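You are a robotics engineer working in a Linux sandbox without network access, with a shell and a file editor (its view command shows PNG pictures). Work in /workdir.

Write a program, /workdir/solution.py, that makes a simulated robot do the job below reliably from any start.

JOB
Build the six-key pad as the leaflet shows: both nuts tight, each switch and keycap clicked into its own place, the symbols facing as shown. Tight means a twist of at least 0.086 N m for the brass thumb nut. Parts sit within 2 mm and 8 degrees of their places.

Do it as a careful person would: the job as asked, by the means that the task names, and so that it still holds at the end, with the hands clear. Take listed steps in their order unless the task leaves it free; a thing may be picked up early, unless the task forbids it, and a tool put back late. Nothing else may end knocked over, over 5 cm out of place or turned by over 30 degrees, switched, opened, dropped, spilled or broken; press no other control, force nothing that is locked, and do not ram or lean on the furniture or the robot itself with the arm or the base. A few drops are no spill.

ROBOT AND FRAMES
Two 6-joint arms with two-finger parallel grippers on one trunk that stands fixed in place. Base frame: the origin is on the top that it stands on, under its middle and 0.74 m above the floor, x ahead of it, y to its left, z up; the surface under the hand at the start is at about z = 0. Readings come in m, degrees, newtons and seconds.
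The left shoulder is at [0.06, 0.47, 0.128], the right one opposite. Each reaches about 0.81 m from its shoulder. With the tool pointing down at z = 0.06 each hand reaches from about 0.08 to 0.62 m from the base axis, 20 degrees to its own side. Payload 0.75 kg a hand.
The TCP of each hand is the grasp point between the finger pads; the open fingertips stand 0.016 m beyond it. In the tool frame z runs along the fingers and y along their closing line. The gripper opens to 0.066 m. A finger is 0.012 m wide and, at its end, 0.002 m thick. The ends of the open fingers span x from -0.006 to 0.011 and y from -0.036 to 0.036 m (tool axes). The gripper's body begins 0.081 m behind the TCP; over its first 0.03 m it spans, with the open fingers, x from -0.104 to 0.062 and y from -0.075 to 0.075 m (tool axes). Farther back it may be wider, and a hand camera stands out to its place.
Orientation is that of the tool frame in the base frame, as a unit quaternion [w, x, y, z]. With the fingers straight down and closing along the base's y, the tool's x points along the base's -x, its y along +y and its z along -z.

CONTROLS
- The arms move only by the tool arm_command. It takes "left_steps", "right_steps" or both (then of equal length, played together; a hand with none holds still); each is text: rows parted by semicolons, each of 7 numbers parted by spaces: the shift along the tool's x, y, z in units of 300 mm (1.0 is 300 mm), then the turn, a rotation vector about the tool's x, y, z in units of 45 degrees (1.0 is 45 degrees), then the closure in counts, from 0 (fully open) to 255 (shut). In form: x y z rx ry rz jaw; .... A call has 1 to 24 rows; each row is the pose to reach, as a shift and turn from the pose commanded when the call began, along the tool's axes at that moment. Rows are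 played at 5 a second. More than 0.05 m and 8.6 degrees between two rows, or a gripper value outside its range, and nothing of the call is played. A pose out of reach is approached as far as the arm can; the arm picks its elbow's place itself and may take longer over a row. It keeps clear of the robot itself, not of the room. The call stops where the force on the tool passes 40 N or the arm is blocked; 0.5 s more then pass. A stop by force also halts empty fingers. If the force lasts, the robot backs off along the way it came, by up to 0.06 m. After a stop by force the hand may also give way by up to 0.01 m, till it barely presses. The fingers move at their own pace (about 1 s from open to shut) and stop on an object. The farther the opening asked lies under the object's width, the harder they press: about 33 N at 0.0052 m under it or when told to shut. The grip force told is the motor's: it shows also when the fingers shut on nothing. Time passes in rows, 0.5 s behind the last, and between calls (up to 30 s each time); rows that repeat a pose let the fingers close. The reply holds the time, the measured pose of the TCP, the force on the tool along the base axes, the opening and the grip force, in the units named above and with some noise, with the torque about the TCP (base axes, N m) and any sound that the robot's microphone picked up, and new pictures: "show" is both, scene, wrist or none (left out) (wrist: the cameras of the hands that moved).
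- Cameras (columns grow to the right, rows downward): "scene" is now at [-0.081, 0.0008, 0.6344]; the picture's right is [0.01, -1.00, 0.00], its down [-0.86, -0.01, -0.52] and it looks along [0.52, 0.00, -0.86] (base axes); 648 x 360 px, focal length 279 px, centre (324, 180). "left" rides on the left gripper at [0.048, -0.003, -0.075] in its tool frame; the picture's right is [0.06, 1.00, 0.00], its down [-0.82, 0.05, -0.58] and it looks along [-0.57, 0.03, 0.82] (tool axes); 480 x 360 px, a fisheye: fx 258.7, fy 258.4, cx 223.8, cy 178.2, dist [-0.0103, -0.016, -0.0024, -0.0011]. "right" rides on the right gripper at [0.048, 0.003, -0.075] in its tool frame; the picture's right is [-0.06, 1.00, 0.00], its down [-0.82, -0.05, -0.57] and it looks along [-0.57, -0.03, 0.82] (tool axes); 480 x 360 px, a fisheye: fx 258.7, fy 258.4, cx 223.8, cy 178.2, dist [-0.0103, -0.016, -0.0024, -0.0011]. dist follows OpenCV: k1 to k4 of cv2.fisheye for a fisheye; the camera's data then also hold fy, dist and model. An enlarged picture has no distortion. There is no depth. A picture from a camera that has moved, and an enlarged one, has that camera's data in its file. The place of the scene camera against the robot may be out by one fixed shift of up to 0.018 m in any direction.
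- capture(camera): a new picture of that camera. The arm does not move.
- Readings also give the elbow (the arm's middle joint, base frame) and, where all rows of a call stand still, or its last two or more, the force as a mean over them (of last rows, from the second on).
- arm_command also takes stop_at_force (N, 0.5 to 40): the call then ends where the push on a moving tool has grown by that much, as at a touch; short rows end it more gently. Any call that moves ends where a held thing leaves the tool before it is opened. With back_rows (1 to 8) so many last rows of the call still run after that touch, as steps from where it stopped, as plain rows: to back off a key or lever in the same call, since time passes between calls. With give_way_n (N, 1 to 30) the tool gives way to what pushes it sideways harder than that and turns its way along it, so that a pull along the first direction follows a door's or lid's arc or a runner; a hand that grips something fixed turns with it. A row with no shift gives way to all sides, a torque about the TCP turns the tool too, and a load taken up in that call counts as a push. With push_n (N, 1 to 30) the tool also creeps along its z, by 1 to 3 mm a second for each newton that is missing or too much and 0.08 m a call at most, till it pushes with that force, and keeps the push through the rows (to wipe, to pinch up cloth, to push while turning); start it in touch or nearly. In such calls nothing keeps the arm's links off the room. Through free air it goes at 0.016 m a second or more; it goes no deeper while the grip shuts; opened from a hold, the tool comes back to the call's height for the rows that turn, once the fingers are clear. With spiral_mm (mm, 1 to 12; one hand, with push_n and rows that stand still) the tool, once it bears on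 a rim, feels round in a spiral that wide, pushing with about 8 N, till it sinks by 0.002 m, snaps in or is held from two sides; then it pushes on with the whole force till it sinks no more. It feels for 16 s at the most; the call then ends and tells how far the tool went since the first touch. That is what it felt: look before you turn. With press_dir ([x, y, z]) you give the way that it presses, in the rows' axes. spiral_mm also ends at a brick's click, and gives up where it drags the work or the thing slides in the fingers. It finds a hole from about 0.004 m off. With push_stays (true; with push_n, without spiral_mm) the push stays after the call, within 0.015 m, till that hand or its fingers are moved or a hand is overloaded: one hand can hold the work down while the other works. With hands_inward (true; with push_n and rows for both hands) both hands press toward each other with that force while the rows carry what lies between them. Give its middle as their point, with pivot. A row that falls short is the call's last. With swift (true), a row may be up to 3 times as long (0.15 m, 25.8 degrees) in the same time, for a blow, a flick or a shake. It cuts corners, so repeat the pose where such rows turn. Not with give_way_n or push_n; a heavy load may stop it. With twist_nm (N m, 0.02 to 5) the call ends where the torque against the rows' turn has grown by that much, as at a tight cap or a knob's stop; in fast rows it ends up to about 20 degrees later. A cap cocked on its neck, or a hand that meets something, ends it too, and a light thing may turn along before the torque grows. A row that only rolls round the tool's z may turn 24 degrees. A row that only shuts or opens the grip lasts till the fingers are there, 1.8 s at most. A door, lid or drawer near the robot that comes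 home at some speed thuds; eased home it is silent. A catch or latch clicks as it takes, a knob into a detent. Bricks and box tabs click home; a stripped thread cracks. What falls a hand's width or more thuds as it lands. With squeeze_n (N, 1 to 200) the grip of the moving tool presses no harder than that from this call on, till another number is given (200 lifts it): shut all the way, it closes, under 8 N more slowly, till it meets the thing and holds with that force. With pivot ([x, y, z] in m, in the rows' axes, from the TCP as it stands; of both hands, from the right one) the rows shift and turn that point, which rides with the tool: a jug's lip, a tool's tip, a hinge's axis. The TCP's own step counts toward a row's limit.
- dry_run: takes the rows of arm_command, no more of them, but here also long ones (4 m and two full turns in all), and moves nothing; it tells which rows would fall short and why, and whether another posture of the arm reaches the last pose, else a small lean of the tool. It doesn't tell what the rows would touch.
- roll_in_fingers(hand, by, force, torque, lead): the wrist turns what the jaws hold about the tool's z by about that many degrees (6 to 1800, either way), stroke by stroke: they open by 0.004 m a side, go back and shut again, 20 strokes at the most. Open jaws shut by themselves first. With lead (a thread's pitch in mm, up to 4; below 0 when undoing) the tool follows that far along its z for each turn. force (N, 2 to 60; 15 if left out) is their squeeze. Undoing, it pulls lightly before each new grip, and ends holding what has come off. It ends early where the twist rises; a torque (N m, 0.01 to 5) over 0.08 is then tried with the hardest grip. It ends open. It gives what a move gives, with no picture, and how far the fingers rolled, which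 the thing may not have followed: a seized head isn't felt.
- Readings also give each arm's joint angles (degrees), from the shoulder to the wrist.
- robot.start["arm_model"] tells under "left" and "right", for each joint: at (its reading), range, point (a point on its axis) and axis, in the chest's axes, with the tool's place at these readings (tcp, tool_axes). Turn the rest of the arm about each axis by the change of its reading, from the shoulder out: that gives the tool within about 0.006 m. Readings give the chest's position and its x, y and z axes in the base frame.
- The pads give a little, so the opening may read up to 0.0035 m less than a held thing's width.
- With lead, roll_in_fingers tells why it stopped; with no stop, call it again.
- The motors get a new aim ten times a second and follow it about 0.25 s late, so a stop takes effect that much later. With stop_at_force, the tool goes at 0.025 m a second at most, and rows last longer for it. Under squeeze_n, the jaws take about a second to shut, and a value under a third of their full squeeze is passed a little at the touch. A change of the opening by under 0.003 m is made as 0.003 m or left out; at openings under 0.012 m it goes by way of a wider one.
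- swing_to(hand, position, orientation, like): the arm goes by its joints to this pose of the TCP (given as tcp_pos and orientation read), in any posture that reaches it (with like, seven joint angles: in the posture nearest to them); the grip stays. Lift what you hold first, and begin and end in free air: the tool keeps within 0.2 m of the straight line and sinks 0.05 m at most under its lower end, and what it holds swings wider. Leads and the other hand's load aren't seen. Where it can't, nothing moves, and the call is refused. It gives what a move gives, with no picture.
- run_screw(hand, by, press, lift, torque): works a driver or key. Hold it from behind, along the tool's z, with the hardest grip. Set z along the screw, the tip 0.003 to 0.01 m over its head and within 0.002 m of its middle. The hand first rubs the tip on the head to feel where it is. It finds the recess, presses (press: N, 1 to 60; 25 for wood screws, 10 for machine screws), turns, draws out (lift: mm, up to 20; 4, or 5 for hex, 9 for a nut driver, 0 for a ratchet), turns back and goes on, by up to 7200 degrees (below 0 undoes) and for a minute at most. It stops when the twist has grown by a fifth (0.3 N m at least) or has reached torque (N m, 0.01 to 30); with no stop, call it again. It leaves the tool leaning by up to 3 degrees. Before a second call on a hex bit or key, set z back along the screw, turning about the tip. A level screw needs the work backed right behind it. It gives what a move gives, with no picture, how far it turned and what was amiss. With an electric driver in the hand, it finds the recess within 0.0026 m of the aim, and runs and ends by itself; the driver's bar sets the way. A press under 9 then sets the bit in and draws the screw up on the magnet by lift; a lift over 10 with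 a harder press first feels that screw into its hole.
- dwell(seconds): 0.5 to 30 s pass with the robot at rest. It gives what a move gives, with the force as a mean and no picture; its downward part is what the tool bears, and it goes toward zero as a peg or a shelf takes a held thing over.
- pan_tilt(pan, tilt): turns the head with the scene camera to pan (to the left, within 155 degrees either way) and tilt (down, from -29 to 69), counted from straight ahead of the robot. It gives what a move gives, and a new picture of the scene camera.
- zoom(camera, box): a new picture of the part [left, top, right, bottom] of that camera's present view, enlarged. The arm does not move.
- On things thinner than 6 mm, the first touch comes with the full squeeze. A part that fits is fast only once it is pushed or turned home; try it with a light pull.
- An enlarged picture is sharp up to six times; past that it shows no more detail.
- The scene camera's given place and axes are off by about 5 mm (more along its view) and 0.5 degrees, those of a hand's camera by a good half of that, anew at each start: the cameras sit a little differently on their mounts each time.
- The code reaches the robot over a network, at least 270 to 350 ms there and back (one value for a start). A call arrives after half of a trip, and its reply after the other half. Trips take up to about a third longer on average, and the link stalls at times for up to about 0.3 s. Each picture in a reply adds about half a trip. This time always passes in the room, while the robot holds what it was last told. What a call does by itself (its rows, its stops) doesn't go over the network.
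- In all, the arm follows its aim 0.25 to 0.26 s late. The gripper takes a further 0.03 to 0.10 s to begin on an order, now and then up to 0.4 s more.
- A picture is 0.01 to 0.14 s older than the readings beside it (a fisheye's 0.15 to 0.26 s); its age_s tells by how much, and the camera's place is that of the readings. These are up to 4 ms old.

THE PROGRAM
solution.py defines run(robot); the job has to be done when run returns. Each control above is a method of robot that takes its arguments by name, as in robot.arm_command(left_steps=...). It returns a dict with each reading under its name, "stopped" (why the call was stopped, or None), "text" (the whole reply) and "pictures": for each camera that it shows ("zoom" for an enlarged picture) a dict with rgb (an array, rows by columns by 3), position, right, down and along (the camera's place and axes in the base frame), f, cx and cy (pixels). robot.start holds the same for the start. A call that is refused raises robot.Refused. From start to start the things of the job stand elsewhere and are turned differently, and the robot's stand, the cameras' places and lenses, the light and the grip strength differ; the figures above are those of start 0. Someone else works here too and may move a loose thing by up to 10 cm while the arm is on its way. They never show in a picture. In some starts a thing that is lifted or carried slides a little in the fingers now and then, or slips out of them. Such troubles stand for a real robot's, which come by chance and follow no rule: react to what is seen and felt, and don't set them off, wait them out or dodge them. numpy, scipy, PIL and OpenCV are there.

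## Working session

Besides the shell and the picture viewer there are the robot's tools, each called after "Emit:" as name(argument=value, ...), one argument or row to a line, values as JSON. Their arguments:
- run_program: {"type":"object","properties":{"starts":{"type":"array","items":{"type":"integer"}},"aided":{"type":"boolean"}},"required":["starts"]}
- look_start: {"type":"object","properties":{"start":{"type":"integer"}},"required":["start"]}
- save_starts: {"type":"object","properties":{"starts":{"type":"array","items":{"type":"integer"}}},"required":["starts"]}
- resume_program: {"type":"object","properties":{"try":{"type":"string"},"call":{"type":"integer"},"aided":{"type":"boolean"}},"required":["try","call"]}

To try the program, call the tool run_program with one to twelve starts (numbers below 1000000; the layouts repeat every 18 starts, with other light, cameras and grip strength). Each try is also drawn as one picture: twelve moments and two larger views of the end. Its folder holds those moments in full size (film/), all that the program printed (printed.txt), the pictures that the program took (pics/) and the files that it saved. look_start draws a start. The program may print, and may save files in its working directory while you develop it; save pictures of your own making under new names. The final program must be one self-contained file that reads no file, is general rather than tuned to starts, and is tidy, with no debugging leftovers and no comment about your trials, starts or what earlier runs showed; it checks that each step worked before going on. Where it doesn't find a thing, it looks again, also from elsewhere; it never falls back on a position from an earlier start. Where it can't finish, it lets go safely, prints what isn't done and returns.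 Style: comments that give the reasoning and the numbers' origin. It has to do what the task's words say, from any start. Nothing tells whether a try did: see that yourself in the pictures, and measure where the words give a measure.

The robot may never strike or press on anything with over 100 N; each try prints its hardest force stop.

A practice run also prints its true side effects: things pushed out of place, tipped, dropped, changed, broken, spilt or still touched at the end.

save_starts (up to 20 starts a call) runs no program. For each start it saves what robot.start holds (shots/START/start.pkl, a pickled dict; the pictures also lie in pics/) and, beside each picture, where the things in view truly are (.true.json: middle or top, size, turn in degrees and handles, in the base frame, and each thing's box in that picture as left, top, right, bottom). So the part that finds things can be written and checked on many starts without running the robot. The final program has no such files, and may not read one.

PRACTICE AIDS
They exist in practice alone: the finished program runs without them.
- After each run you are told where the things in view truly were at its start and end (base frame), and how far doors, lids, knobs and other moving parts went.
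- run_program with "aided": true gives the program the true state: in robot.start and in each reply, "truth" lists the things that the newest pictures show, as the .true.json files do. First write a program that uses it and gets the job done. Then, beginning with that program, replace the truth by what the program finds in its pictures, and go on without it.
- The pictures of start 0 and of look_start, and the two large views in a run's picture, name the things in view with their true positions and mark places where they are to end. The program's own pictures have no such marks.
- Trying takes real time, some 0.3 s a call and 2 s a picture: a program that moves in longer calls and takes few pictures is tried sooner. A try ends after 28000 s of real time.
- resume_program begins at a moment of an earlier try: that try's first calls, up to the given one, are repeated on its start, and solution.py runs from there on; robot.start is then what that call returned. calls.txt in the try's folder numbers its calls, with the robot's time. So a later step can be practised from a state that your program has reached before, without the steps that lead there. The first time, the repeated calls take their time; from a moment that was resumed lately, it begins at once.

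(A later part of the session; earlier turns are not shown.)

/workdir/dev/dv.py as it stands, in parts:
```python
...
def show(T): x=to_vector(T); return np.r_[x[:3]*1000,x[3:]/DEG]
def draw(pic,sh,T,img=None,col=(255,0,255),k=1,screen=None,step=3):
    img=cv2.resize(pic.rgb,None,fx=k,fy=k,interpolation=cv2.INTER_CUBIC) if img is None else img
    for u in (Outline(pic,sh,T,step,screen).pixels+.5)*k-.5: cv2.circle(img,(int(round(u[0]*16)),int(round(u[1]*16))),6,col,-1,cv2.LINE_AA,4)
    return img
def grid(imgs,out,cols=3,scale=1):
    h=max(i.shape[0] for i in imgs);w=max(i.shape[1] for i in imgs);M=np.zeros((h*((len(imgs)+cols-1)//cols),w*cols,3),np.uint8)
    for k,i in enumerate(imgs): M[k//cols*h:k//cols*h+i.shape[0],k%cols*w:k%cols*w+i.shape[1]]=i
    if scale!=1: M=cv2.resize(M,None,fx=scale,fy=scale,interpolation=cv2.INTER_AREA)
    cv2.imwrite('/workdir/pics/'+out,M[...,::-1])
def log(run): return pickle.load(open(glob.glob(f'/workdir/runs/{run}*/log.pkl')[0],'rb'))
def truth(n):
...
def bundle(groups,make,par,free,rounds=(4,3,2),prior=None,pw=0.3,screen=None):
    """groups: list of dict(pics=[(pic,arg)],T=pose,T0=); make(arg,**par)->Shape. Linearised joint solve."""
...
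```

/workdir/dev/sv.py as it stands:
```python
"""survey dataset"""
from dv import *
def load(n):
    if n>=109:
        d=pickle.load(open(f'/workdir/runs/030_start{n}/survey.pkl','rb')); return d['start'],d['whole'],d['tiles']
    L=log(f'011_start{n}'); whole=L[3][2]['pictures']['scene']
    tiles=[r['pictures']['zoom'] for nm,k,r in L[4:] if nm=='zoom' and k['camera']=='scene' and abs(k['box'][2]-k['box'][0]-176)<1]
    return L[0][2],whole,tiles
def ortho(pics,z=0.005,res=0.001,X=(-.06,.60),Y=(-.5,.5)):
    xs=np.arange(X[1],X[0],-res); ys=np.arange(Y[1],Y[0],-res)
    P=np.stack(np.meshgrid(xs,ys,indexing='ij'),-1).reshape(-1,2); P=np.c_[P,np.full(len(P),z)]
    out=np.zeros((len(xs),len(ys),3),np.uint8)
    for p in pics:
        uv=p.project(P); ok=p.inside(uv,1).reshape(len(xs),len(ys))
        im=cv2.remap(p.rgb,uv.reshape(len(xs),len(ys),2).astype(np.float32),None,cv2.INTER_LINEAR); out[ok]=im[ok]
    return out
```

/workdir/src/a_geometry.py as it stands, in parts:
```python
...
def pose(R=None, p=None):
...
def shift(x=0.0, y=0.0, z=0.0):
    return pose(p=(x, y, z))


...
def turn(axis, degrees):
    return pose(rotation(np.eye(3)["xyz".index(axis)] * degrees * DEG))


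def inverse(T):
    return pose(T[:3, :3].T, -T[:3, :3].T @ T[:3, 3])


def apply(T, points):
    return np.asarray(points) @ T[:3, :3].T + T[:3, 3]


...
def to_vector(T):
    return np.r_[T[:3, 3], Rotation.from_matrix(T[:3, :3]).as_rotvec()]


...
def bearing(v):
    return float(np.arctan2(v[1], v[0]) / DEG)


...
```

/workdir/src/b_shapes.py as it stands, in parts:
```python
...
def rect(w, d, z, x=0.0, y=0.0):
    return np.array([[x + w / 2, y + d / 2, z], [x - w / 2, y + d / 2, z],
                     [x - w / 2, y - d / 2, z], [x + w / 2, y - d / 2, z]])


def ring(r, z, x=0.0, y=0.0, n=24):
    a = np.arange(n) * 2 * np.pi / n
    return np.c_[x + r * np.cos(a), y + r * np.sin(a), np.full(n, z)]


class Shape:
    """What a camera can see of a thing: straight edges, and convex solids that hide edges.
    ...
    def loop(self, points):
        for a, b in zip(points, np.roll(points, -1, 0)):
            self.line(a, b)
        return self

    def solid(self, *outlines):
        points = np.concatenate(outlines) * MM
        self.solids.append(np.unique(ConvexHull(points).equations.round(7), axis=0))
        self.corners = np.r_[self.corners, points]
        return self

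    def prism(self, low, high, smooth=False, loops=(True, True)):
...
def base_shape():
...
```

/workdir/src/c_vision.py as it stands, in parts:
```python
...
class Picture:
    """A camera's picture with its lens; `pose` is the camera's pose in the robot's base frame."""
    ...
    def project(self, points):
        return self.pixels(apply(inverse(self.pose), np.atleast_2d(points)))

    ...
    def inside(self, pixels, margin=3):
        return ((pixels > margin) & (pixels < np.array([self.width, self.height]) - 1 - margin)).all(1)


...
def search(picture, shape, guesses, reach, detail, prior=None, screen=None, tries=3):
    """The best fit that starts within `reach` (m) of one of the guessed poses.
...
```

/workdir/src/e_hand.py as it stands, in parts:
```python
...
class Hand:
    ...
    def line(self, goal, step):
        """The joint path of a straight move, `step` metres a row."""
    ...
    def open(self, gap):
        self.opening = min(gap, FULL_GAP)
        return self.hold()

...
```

View /workdir/pics/s5a.png

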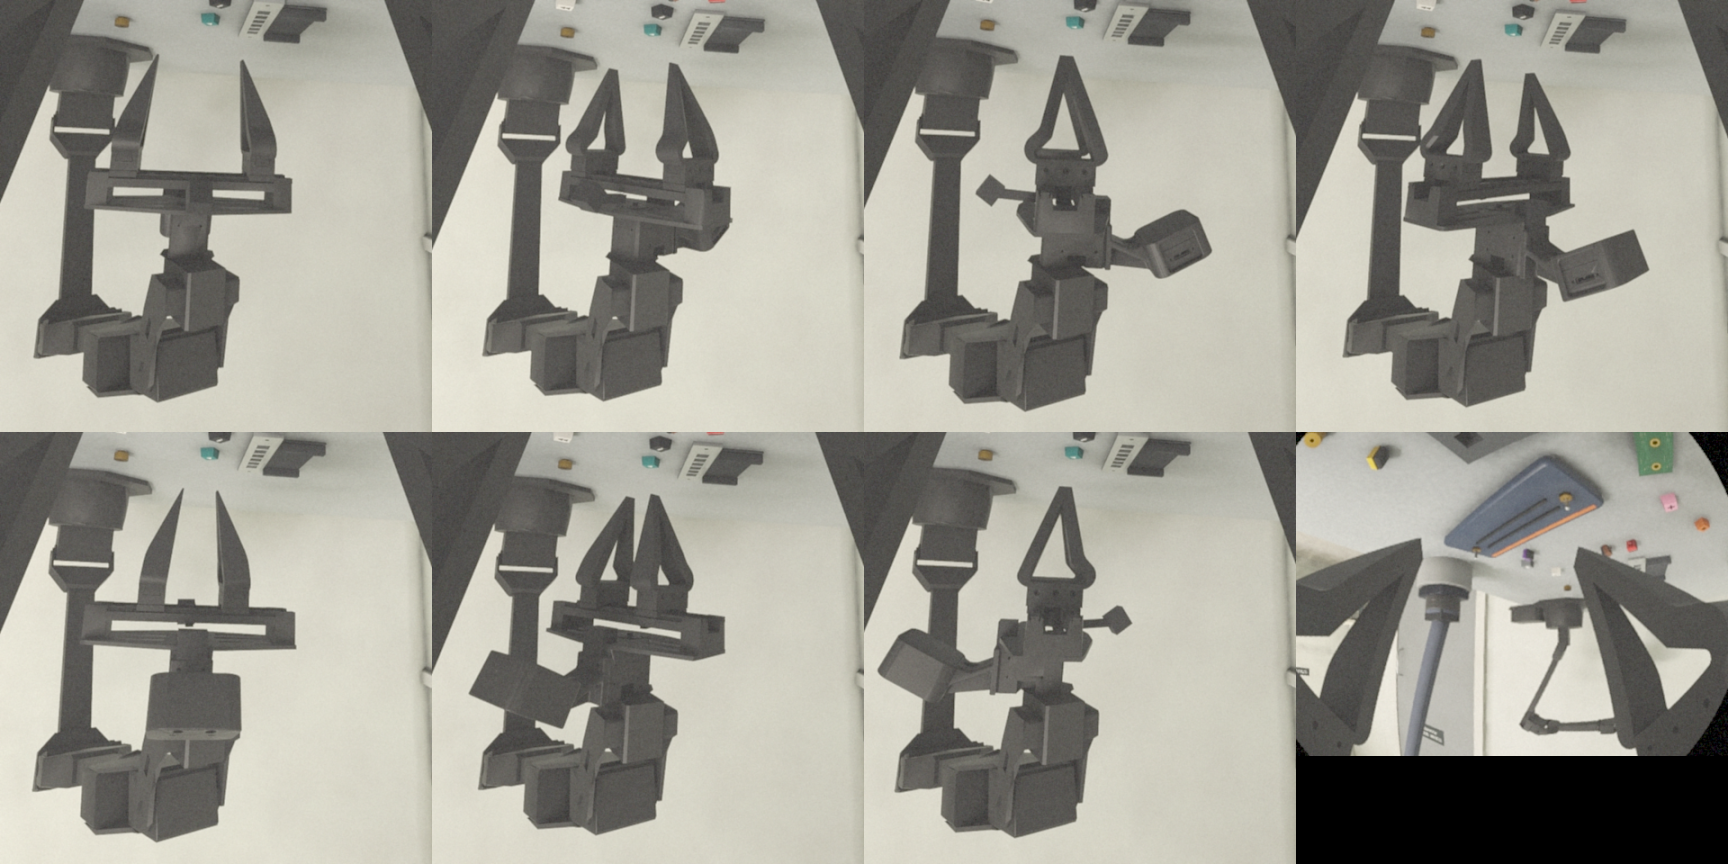

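View /workdir/pics/s5c.png

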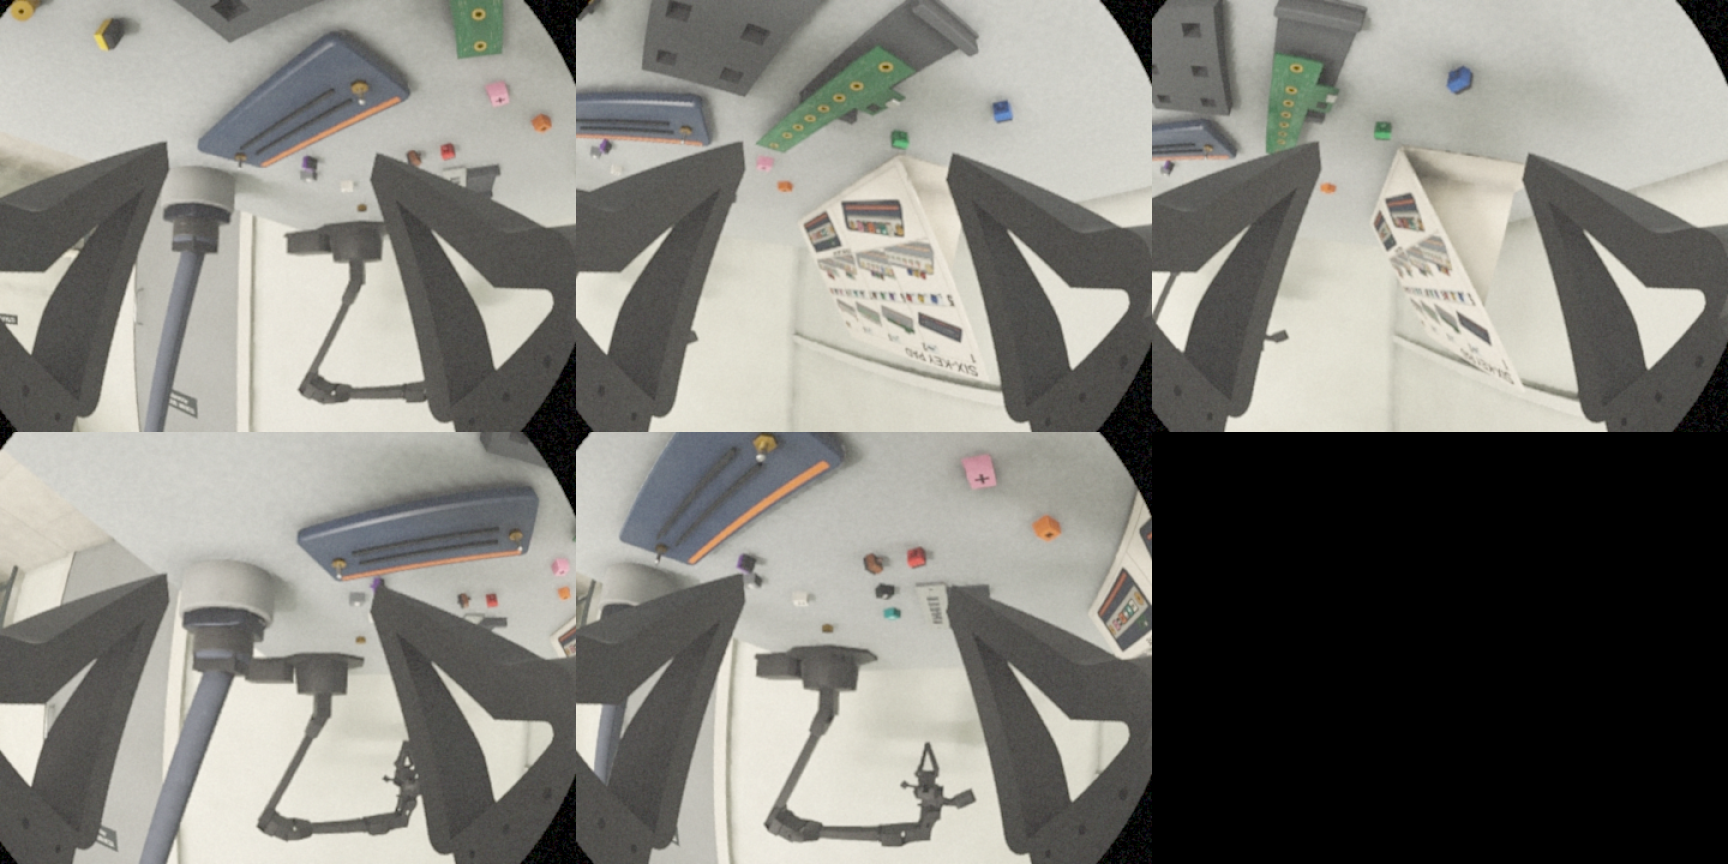

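```bash
cd /workdir; cat > dev/s6.py <<'E'
from sv import *
import e_hand
pics,room=pickle.load(open('/workdir/runs/031_start134/geo.pkl','rb'))
def g(p): return (255*(p.rgb/255.)**.55).astype(np.uint8)
def box(s,x0,x1,w,z0,z1): return s.prism(rect(x1-x0,w,z0,(x0+x1)/2),rect(x1-x0,w,z1,(x0+x1)/2))
def model(gap):
    s=Shape(); box(s,-36,32,152,-122,-92); box(s,30,64,30,-112,-84); box(s,-110,-30,52,-165,-108); box(s,-35,35,50,-150,-120)
    for side in(-1,1):
        lv=[np.array([(x,side*(gap/2+y),z) for x,y in((x1,y0),(x0,y0),(x0,y1),(x1,y1))]) for z,x0,x1,y0,y1 in((0,-5.5,5.5,0,2),(-25,-15,12,2,13),(-70,-33,29,6,30),(-92,-24,22,6,30))]
        for a,b in zip(lv,lv[1:]): s.prism(b,a)
    return s
ims=[]
fin=lambda gap:Shape()
d=np.eye(4)
for T,gap,p,z in [pics[i] for i in (0,2,4,6)]:
    tip=Shape()
    for side in(-1,1):
        for x,x2 in((-5,-31),(5,25)): tip.line((x,side*gap/2,0),(x2,side*(gap/2+8),-70))
    box(tip,-22,22,150,-115,-95)
    f=search(p,tip,[T@turn('x',a)@turn('y',b)@turn('z',c) for a in(-3,0,3) for b in(-3,0,3) for c in(-4,0,4)],.03,2*MM,lambda U:to_vector(inverse(T)@U)/((.008,)*3+(.04,)*3)); print(show(inverse(T)@f.pose),f.share)
    ims.append(draw(p,model(gap),f.pose,cv2.resize(g(p),None,fx=1.5,fy=1.5),k=1.5)[::-1,::-1])
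grid(ims,'s6a.png',2)
pole=Shape().prism(ring(50,0),ring(50,45),True).prism(ring(45,45),ring(45,70),True).prism(ring(40,70),ring(40,115),True).prism(ring(18,115),ring(18,600),True)
pole.prism(ring(122,0,60,-470),ring(122,20,60,-470),True).prism(ring(75,20,60,-470),ring(75,85,60,-470),True)
grid([draw(room[i],pole,np.eye(4),cv2.resize(g(room[i]),None,fx=2,fy=2),k=2)[::-1,::-1] for i in(0,3)],'s6b.png',2,.9)
E
cd dev; python3 s6.py
```

```text
[ -0.5  -19.19  14.28  -0.81   1.68   0.81] 0.46559908986091614
[10.62 -1.6   8.76  0.61  0.16 -2.51] 0.33598053455352783
[ 1.75 18.81  7.89 -0.01  0.35  1.36] 0.4178904592990875
[-16.65   1.32   8.78   0.02   1.13  -0.8 ] 0.42278388142585754
```

View /workdir/pics/s6a.png

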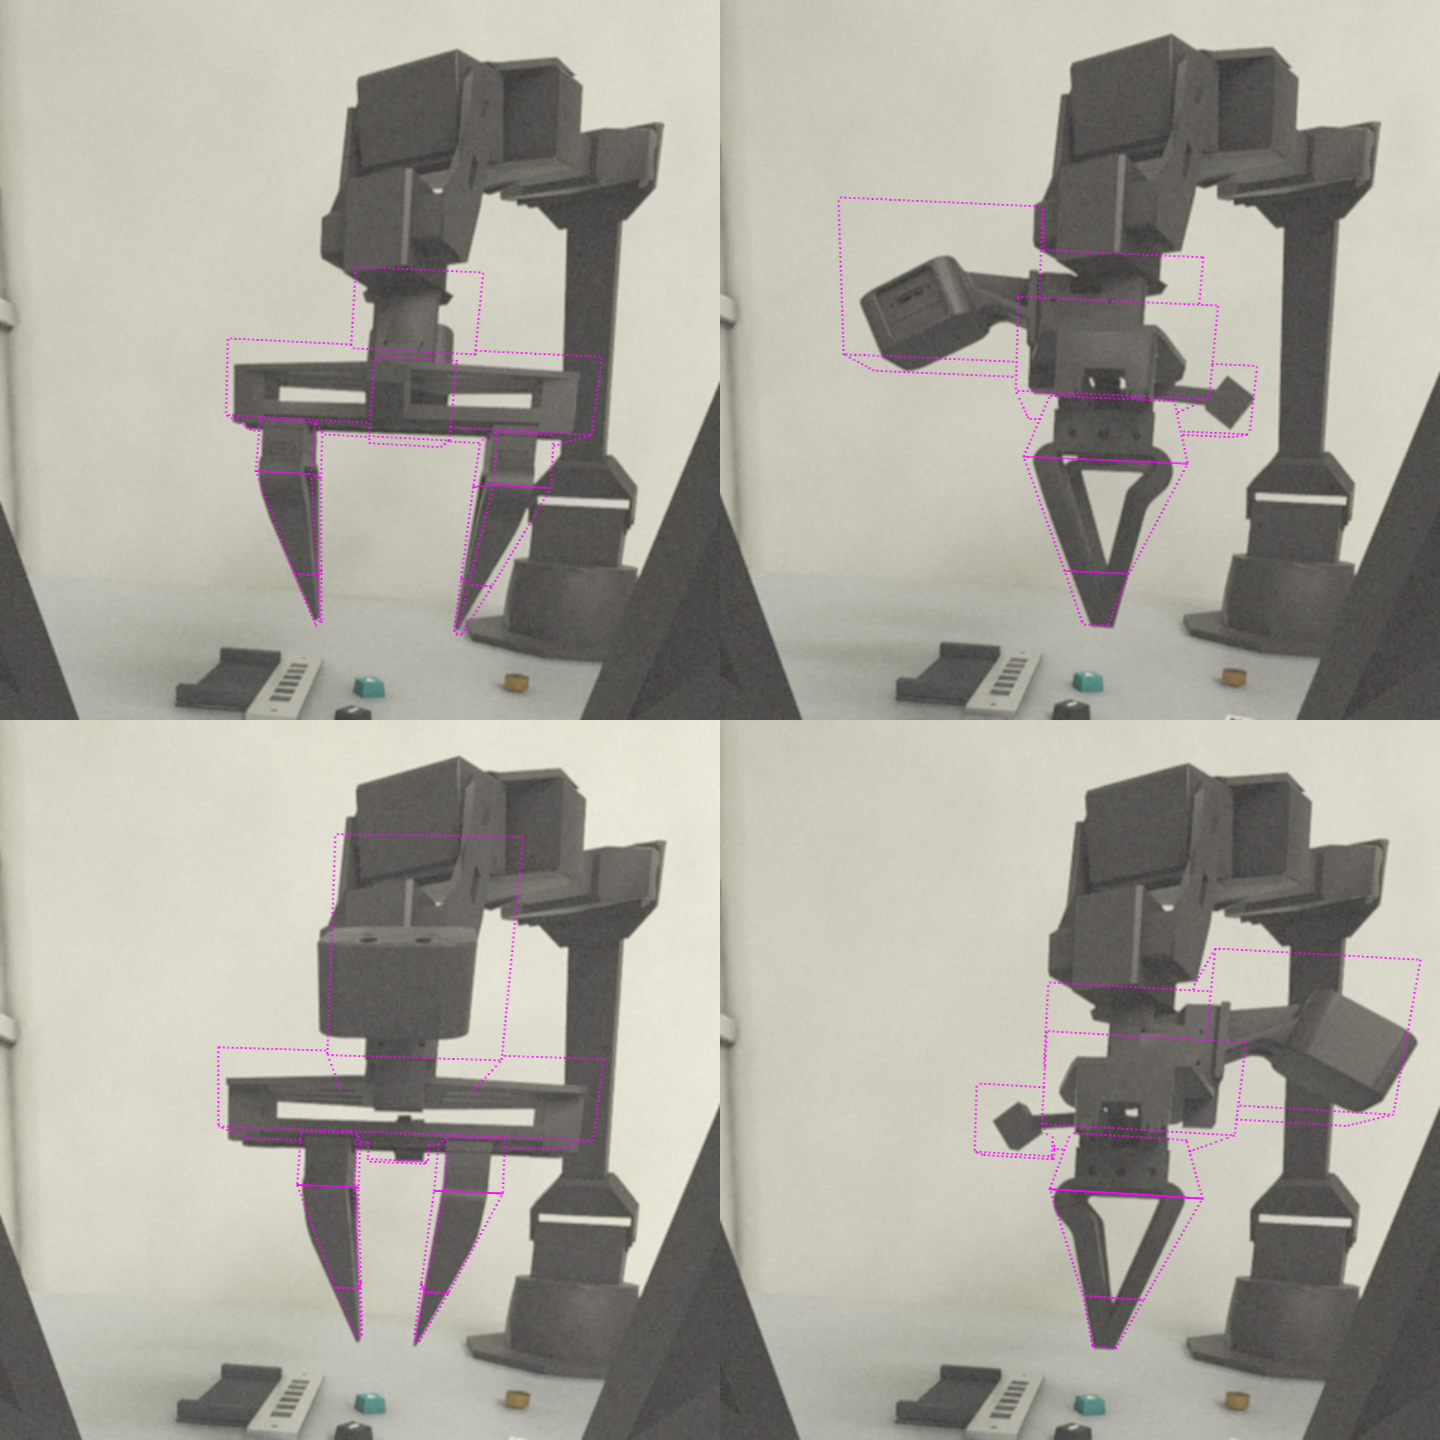

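View /workdir/pics/s6b.png

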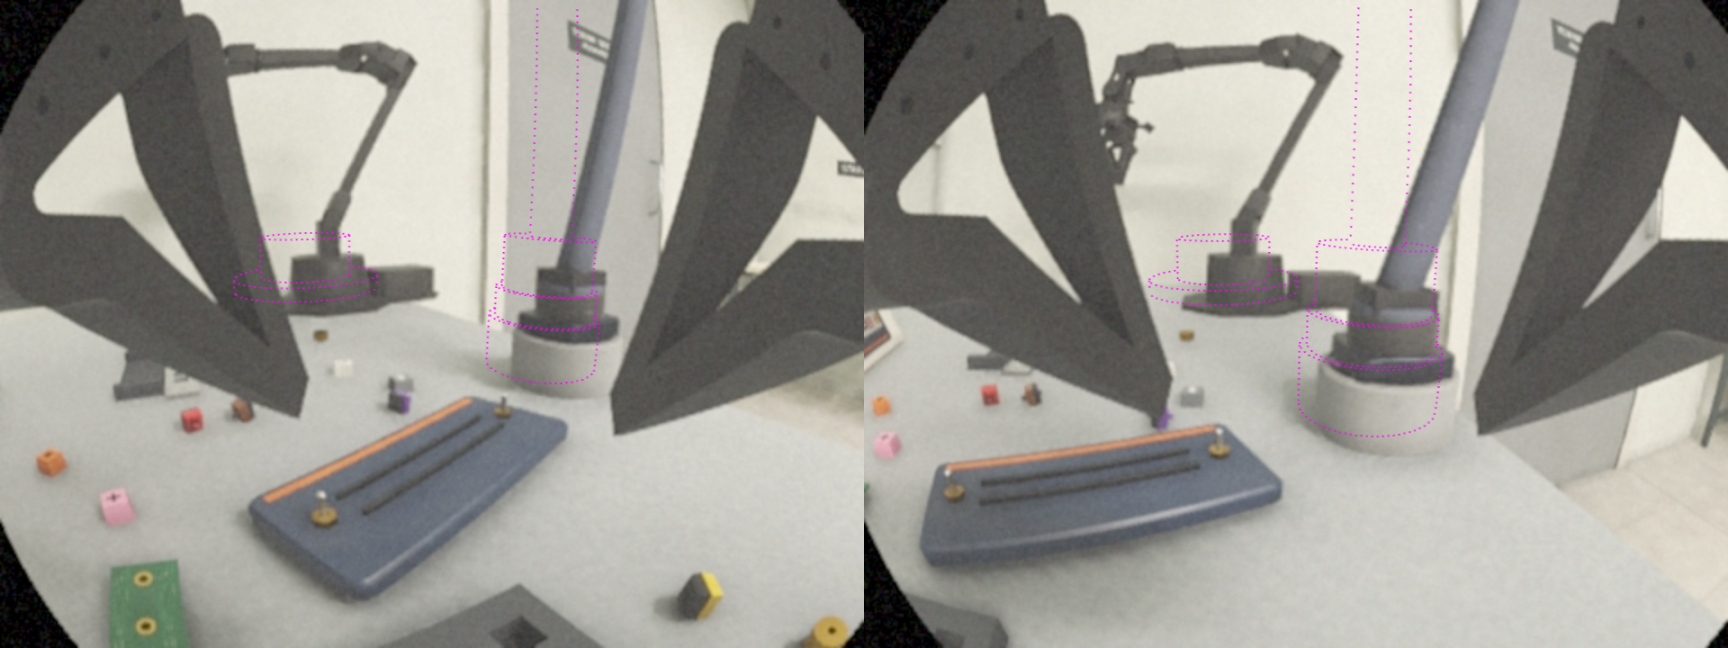

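```bash
cd /workdir
cat > dev/sv.py <<'E'
"""survey dataset"""
from dv import *
STARTS=[n for n in range(100,118) if n!=116]+[134]
def load(n):
    if n>=109:
        d=pickle.load(open(glob.glob(f'/workdir/runs/03[01]_start{n}/survey.pkl')[0],'rb')); return d['start'],d['whole'],d['tiles']
    L=log(f'011_start{n}'); whole=L[3][2]['pictures']['scene']
    tiles=[r['pictures']['zoom'] for nm,k,r in L[4:] if nm=='zoom' and k['camera']=='scene' and abs(k['box'][2]-k['box'][0]-176)<1]
    return L[0][2],whole,tiles
E
cat > src/f_survey.py <<'E'
from e_hand import *


# ---------------------------------------------------------------- finding things on the table

TABLE = (-0.08, 0.64), (-0.52, 0.52)    # the part of the table that the arms can reach (x, y)


def top_view(whole, tiles=(), grain=0.7 * MM):
    """Redraws pictures from one place as if that camera had looked straight down."""
    eye = whole.pose[:3, 3]
    xs, ys = (np.arange(high - grain / 2, low, -grain) for low, high in TABLE)
    ground = np.stack(np.broadcast_arrays(xs[:, None], ys, 0.0), -1).reshape(-1, 3)
    rgb = np.zeros((len(xs), len(ys), 3), np.float32)
    for picture in (whole, *tiles):
        pixels = picture.project(ground).astype(np.float32)
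        seen = picture.inside(pixels, 2).reshape(rgb.shape[:2])
        layer = cv2.remap(picture.rgb, pixels.reshape(*seen.shape, 2), None, cv2.INTER_LINEAR,
                          borderMode=cv2.BORDER_REPLICATE)
        if picture is whole:
            rgb[:] = first = layer
        elif seen.any():
            # Each enlarged picture has its own exposure.
            rgb[seen] = layer[seen] * (first[seen].mean(0) / (layer[seen].mean(0) + 1e-3))
    return Picture(dict(rgb=rgb.clip(0, 255).astype(np.uint8), position=eye, right=(0, -1, 0), down=(-1, 0, 0),
                        along=(0, 0, -1), f=eye[2] / grain, cx=(TABLE[1][1] - eye[1]) / grain,
                        cy=(TABLE[0][1] - eye[0]) / grain))
E
cat > dev/s7.py <<'E'
from sv import *
from f_survey import *
import time
V={}
for n in STARTS:
    s,w,t=load(n); t0=time.time(); V[n]=top_view(Picture(w),[Picture(x) for x in t])
print(time.time()-t0)
pickle.dump({n:dict(rgb=v.rgb,position=v.pose[:3,3],right=v.pose[:3,0],down=v.pose[:3,1],along=v.pose[:3,2],f=v.focal[0],cx=v.centre[0]+.5,cy=v.centre[1]+.5) for n,v in V.items()},open('tops.pkl','wb'))
def crop(n,x,y,r=.1):
    u,v=V[n].project((x,y,0))[0].astype(int); k=int(r/.0007); return cv2.resize((255*(V[n].rgb[v-k*2//3:v+k*2//3,u-k:u+k]/255.)**.6).astype(np.uint8),None,fx=2.5,fy=2.5,interpolation=cv2.INTER_CUBIC)
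grid([crop(100,.29,.3),crop(106,.35,-.27),crop(104,.24,.21),crop(111,.39,.2)],'s7.png',2)
E
cd dev; python3 s7.py
```

```text
1.5560081005096436
```

View /workdir/pics/s7.png

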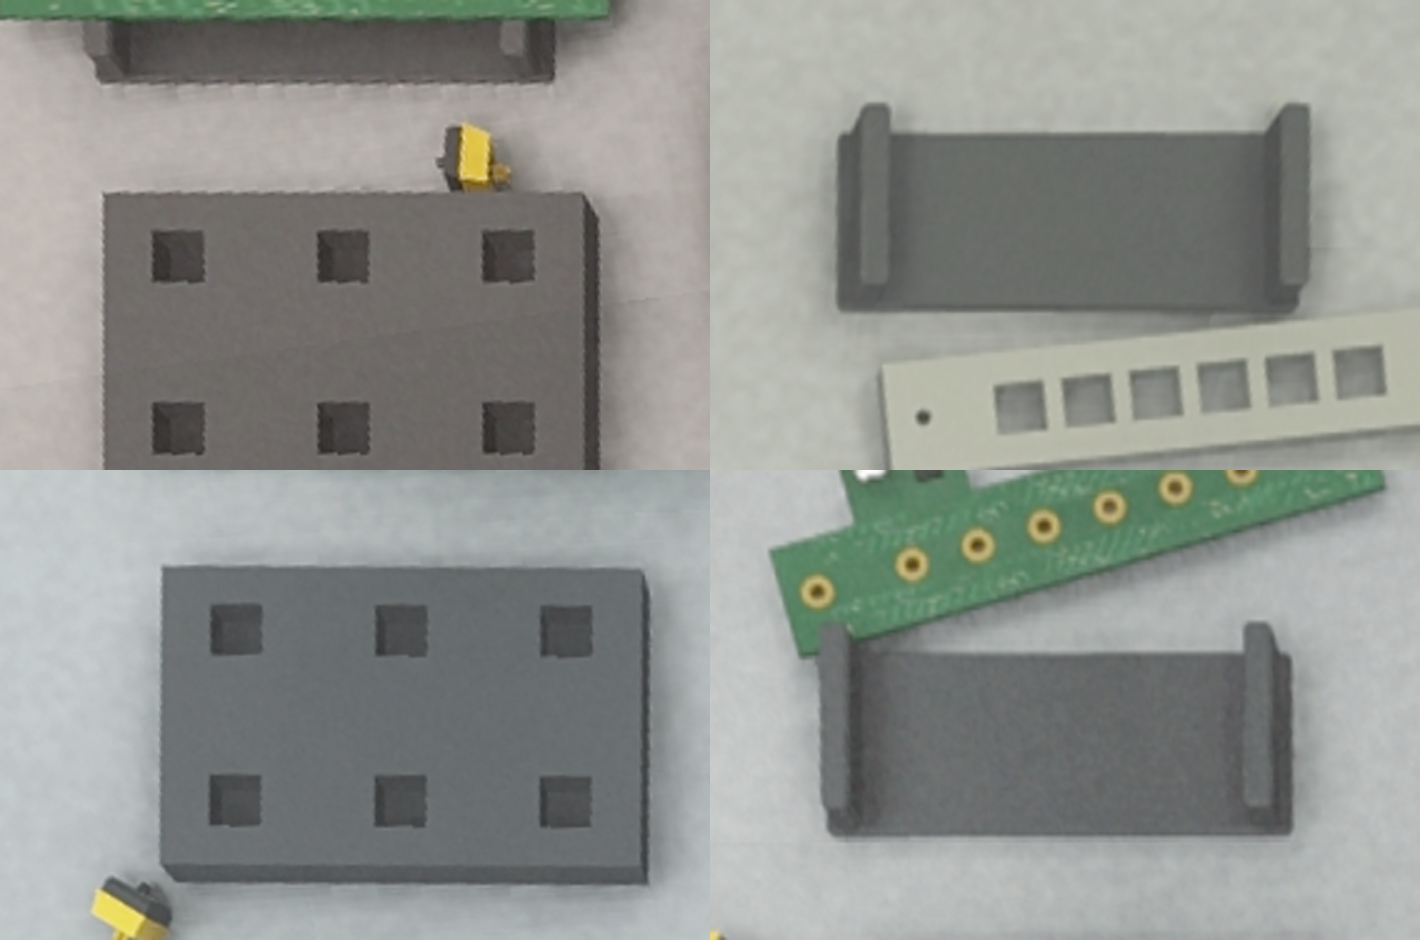

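```bash
cd /workdir; cat > dev/s8.py <<'E'
from sv import *
from f_survey import *
import time
V={n:Picture(d) for n,d in pickle.load(open('tops.pkl','rb')).items()}
s,w,t=load(109); W=Picture(w); px=np.array([(488,264),(717,228),(712,29),(428,61)])/2-.5
def quad(w,h,lean): return np.array([(0,w/2,0),(0,-w/2,0),(h*np.sin(lean*DEG),-w/2,h*np.cos(lean*DEG)),(h*np.sin(lean*DEG),w/2,h*np.cos(lean*DEG))])
r=least_squares(lambda x:(W.project(apply(shift(x[0],x[1])@turn('z',x[2]),quad(*x[3:])))-px).ravel(),[.5,0,0,.4,.3,20]); print(r.x,r.fun)
def flat(T0): return lambda T:np.r_[(T[:3,3]-T0[:3,3])/(.5,.5,.008),T[2,:2]/(.7*DEG),0]
def leaflet(a,w,h,lean):
    q=quad(w,h,lean); return Shape().loop(q).solid(q,q+(2,0,-1))
G=[]
for n in STARTS:
    s,w,t=load(n); W=Picture(w); sh=leaflet(0,r.x[3]*1e3,r.x[4]*1e3,r.x[5]); t0=time.time()
    f=search(W,sh,[shift(x,y)@turn('z',a) for a in range(-24,25,4) for x in(.47,.55) for y in (-.1,0,.1)],.1,.005,flat(np.eye(4)),tries=4); print(n,round(f.share,2),show(f.pose),round(time.time()-t0,1))
    G.append(dict(pics=[(W,0)],T=f.pose,T0=pose(turn('z',bearing(f.pose[:3,0]))[:3,:3],np.r_[f.pose[:2,3],0])))
par=bundle(G,leaflet,dict(w=r.x[3]*1e3,h=r.x[4]*1e3,lean=r.x[5]),['w','h','lean'],prior=(.05,.05,.008,.01,.01,1),pw=.02)
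grid([draw(g['pics'][0][0],leaflet(0,**par),g['T'])[:200,150:500] for g in G],'s8.png',5)
def tray(a,w,d,h,px,py,p):
    s=Shape().prism(rect(w,d,0),rect(w,d,h))
    for x in(-px,0,px):
        for y in(-py,py): s.loop(rect(p,p,h,x,y))
    return s
def stand(a,w,d,f,wx,ww,wd,h):
    s=Shape().prism(rect(w,d,0),rect(w,d,f),loops=(False,True))
    for x in(-wx,wx): s.prism(rect(ww,wd,f,x),rect(ww,wd,h,x),loops=(False,True))
    return s
for mk,par,ns,y0 in((tray,dict(w=134,d=84,h=10,px=45,py=23.5,p=14.3),STARTS,.22),(stand,dict(w=128,d=49,f=2,wx=57,ww=8,wd=48,h=14),(100,101,106,110,112,114,115,134),-.24)):
    G=[]
    for n in ns:
        f=search(V[n],mk(0,**par),[shift(.3,y0)@turn('z',90)],.15,.002,flat(np.eye(4))); print(n,round(f.share,2),show(f.pose))
        G.append(dict(pics=[(V[n],0)],T=f.pose,T0=pose(turn('z',bearing(f.pose[:3,0]))[:3,:3],np.r_[f.pose[:2,3],0])))
    bundle(G,mk,par,list(par),prior=(.05,.05,.008,.01,.01,1),pw=.1)
E
cd dev; python3 s8.py
```

```text
[ 0.49  0.08 11.62  0.42  0.3  31.66] [ 0.11 -0.11  0.11  0.08 -0.08  0.04 -0.1  -0.01]
100 1.0 [518.19  51.52  -3.69  -0.03   0.04  -2.66] 0.1
101 0.84 [522.51 102.19   0.64   0.02  -0.01   2.31] 0.1
102 1.0 [510.83  33.75  -2.57   0.03   0.02   8.9 ] 0.1
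103 1.0 [419.21 136.22  -0.29   0.08  -0.06  -0.46] 0.1
104 0.88 [473.     0.03  -9.46   0.03   0.1    5.17] 0.1
105 1.0 [495.67 -23.1    1.66   0.01  -0.06  -2.23] 0.1
106 0.98 [511.2  -85.    -1.33   0.01  -0.     8.99] 0.1
107 1.0 [496.76 -58.51   4.07  -0.03  -0.09  -1.89] 0.1
108 1.0 [493.12   4.85  -2.64  -0.02   0.02  -8.09] 0.1
109 0.94 [484.79  78.09   0.32   0.    -0.03  11.87] 0.1
110 1.0 [512.24  39.53   1.35  -0.    -0.04   1.96] 0.1
111 0.98 [ 521.91 -153.19    3.51   -0.09   -0.06    5.06] 0.1
112 1.0 [476.88 -79.16  -0.34   0.02  -0.03  -2.91] 0.1
113 1.0 [446.36  32.24  -0.71   0.05  -0.03   0.03] 0.1
114 1.0 [521.58 118.52   0.79   0.03  -0.04   5.61] 0.1
115 0.99 [475.65  54.5    0.83  -0.02  -0.02  -0.92] 0.1
117 1.0 [490.05  59.3    3.96   0.05  -0.07  -2.78] 0.1
134 0.98 [506.92 -46.38   4.73  -0.09  -0.07  11.94] 0.1
{'w': (422.04, 0.67), 'h': (302.06, 0.47), 'lean': (30.07, 0.37)} share [0.82 1.   1.   1.  ]
100 0.85 [255.98 300.24  -2.2   -0.04   0.15  90.06]
101 0.71 [269.14 245.05  10.67  -0.17  -0.32  89.99]
102 0.9 [263.68 238.99  -2.03  -0.14   0.14  89.88]
103 0.87 [198.49 249.72   4.99   0.01  -0.04  89.85]
104 0.76 [234.99 196.12  -4.78   0.06   0.18  89.66]
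105 0.8 [252.19 251.32   3.96  -0.07  -0.01  90.1 ]
106 0.88 [252.79 176.99  -3.26  -0.14   0.09  89.79]
107 0.76 [245.26 136.87   5.51  -0.16  -0.07  89.98]
108 0.88 [257.9  289.28  -1.2   -0.09   0.14  89.77]
109 0.86 [252.75 200.3    3.64  -0.17  -0.03  89.8 ]
110 0.92 [264.26 296.4    4.07  -0.13  -0.04  89.93]
111 0.72 [271.64 190.63   3.86  -0.21  -0.15  90.15]
112 0.78 [250.88 192.95   2.96  -0.1   -0.1   89.85]
113 0.82 [203.35 141.38   3.07   0.02  -0.03  89.91]
114 0.76 [259.76 303.08   3.24  -0.09  -0.06  90.46]
115 0.77 [244.61 200.85   2.04  -0.1    0.06  90.17]
117 0.66 [261.81 302.84   6.23  -0.18  -0.1   90.29]
134 0.68 [241.43 243.72  11.72  -0.11  -0.29  89.99]
{'w': (133.59, 0.14), 'd': (83.76, 0.1), 'h': (12.28, 0.09), 'px': (45.87, 0.06), 'py': (23.92, 0.04), 'p': (14.39, 0.04)} share [0.98 0.99 0.99 1.  ]
100 0.86 [ 357.47 -143.45   -1.25   -0.14   -0.19   90.07]
101 0.69 [ 370.6  -201.4    10.92   -0.26   -0.05   89.76]
106 0.81 [ 350.25 -267.7     3.75   -0.25   -0.17   89.99]
110 0.68 [ 364.28 -149.45    7.01   -0.24   -0.13   89.89]
112 0.91 [ 350.79 -251.97    4.57   -0.2    -0.2    89.83]
114 0.69 [ 364.91 -141.25    5.16   -0.19   -0.11   90.73]
115 0.57 [ 345.51 -245.95    8.8    -0.28   -0.02   90.4 ]
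134 0.67 [ 350.28 -212.91    2.87   -0.02    0.16   89.9 ]
{'w': (127.78, 1.05), 'd': (50.04, 0.41), 'f': (8.94, 5.0), 'wx': (57.18, 0.46), 'ww': (7.64, 0.11), 'wd': (48.99, 0.46), 'h': (20.17, 4.91)} share [0.5  0.84 0.9  0.93]
```

View /workdir/pics/s8.png

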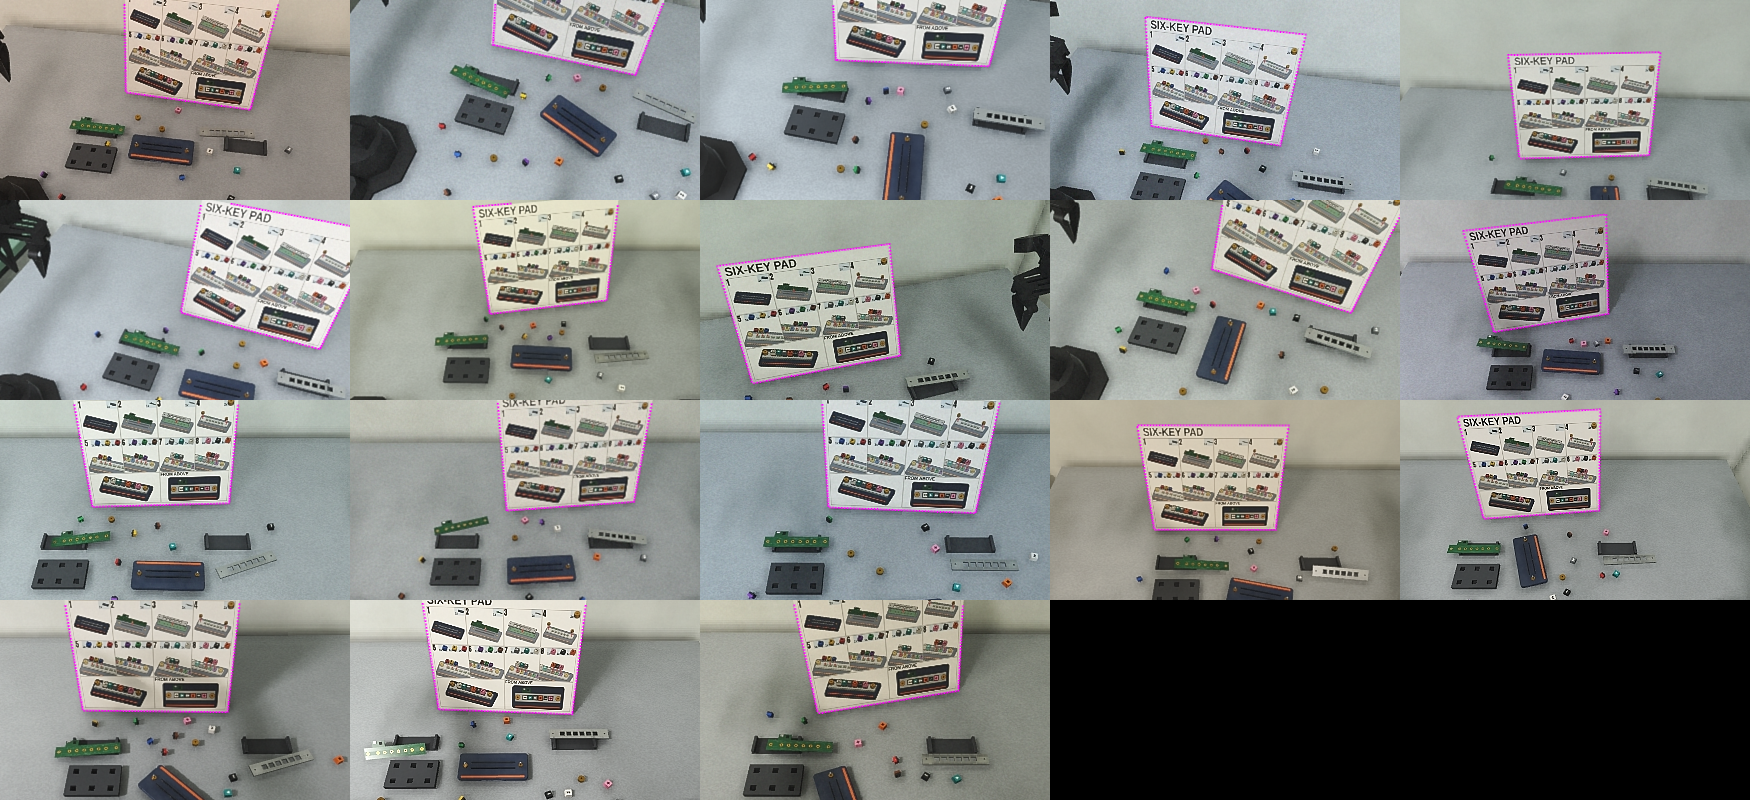

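```bash
cd /workdir
cat > dev/s9.py <<'E'
from sv import *
from f_survey import *
V={n:Picture(d) for n,d in pickle.load(open('tops.pkl','rb')).items()}
names=[c+' key switch' for c in 'red yellow blue brown green purple'.split()]+[c+' keycap' for c in 'white teal grey orange black pink'.split()]+['brass thumb nut','brass thumb nut2']
B=base_shape(); ims={}; pos={}
PINK={100:(384,120),101:(409,119),102:(407,175),103:(610,484),104:(653,322),105:(444,442),106:(577,433),107:(736,362),108:(240,156),109:(481,192),110:(595,394),111:(452,125),112:(596,233),113:(535,280),114:(550,147),115:(485,146),117:(653,329)}
for n,v in V.items():
    t=truth(n); b=t['keypad base']; T=shift(*b['centre'][:2])@turn('z',b['yaw'])
    f=search(v,B,[T],.03,.002,lambda U:np.r_[(U[:3,3]-T[:3,3])/.03,U[2,:2]/.01]); D=f.pose@inverse(T); bg=np.median(v.rgb[200:850,200:1300].reshape(-1,3),0)
    for k in names:
        if k in t: p=apply(D,t[k]['centre'])
        elif k=='pink keycap' and n in PINK: p=np.array([.6-PINK[n][1]/900,.5-PINK[n][0]/900,.005])
        else: ims[n,k]=np.zeros((96,96,3),np.uint8); print(n,k); continue
        pos[n,k]=p; u,w=v.project(p)[0]
        c=cv2.getRectSubPix(v.rgb,(48,48),(u,w)); ims[n,k]=cv2.resize((c/bg*150).clip(0,255).astype(np.uint8),None,fx=2,fy=2,interpolation=cv2.INTER_CUBIC)
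pickle.dump(pos,open('pos.pkl','wb'))
grid([ims[n,k] for k in names for n in V],'s9.png',18)
E
cd dev; python3 s9.py
```

```text
107 red key switch
134 pink keycap
```

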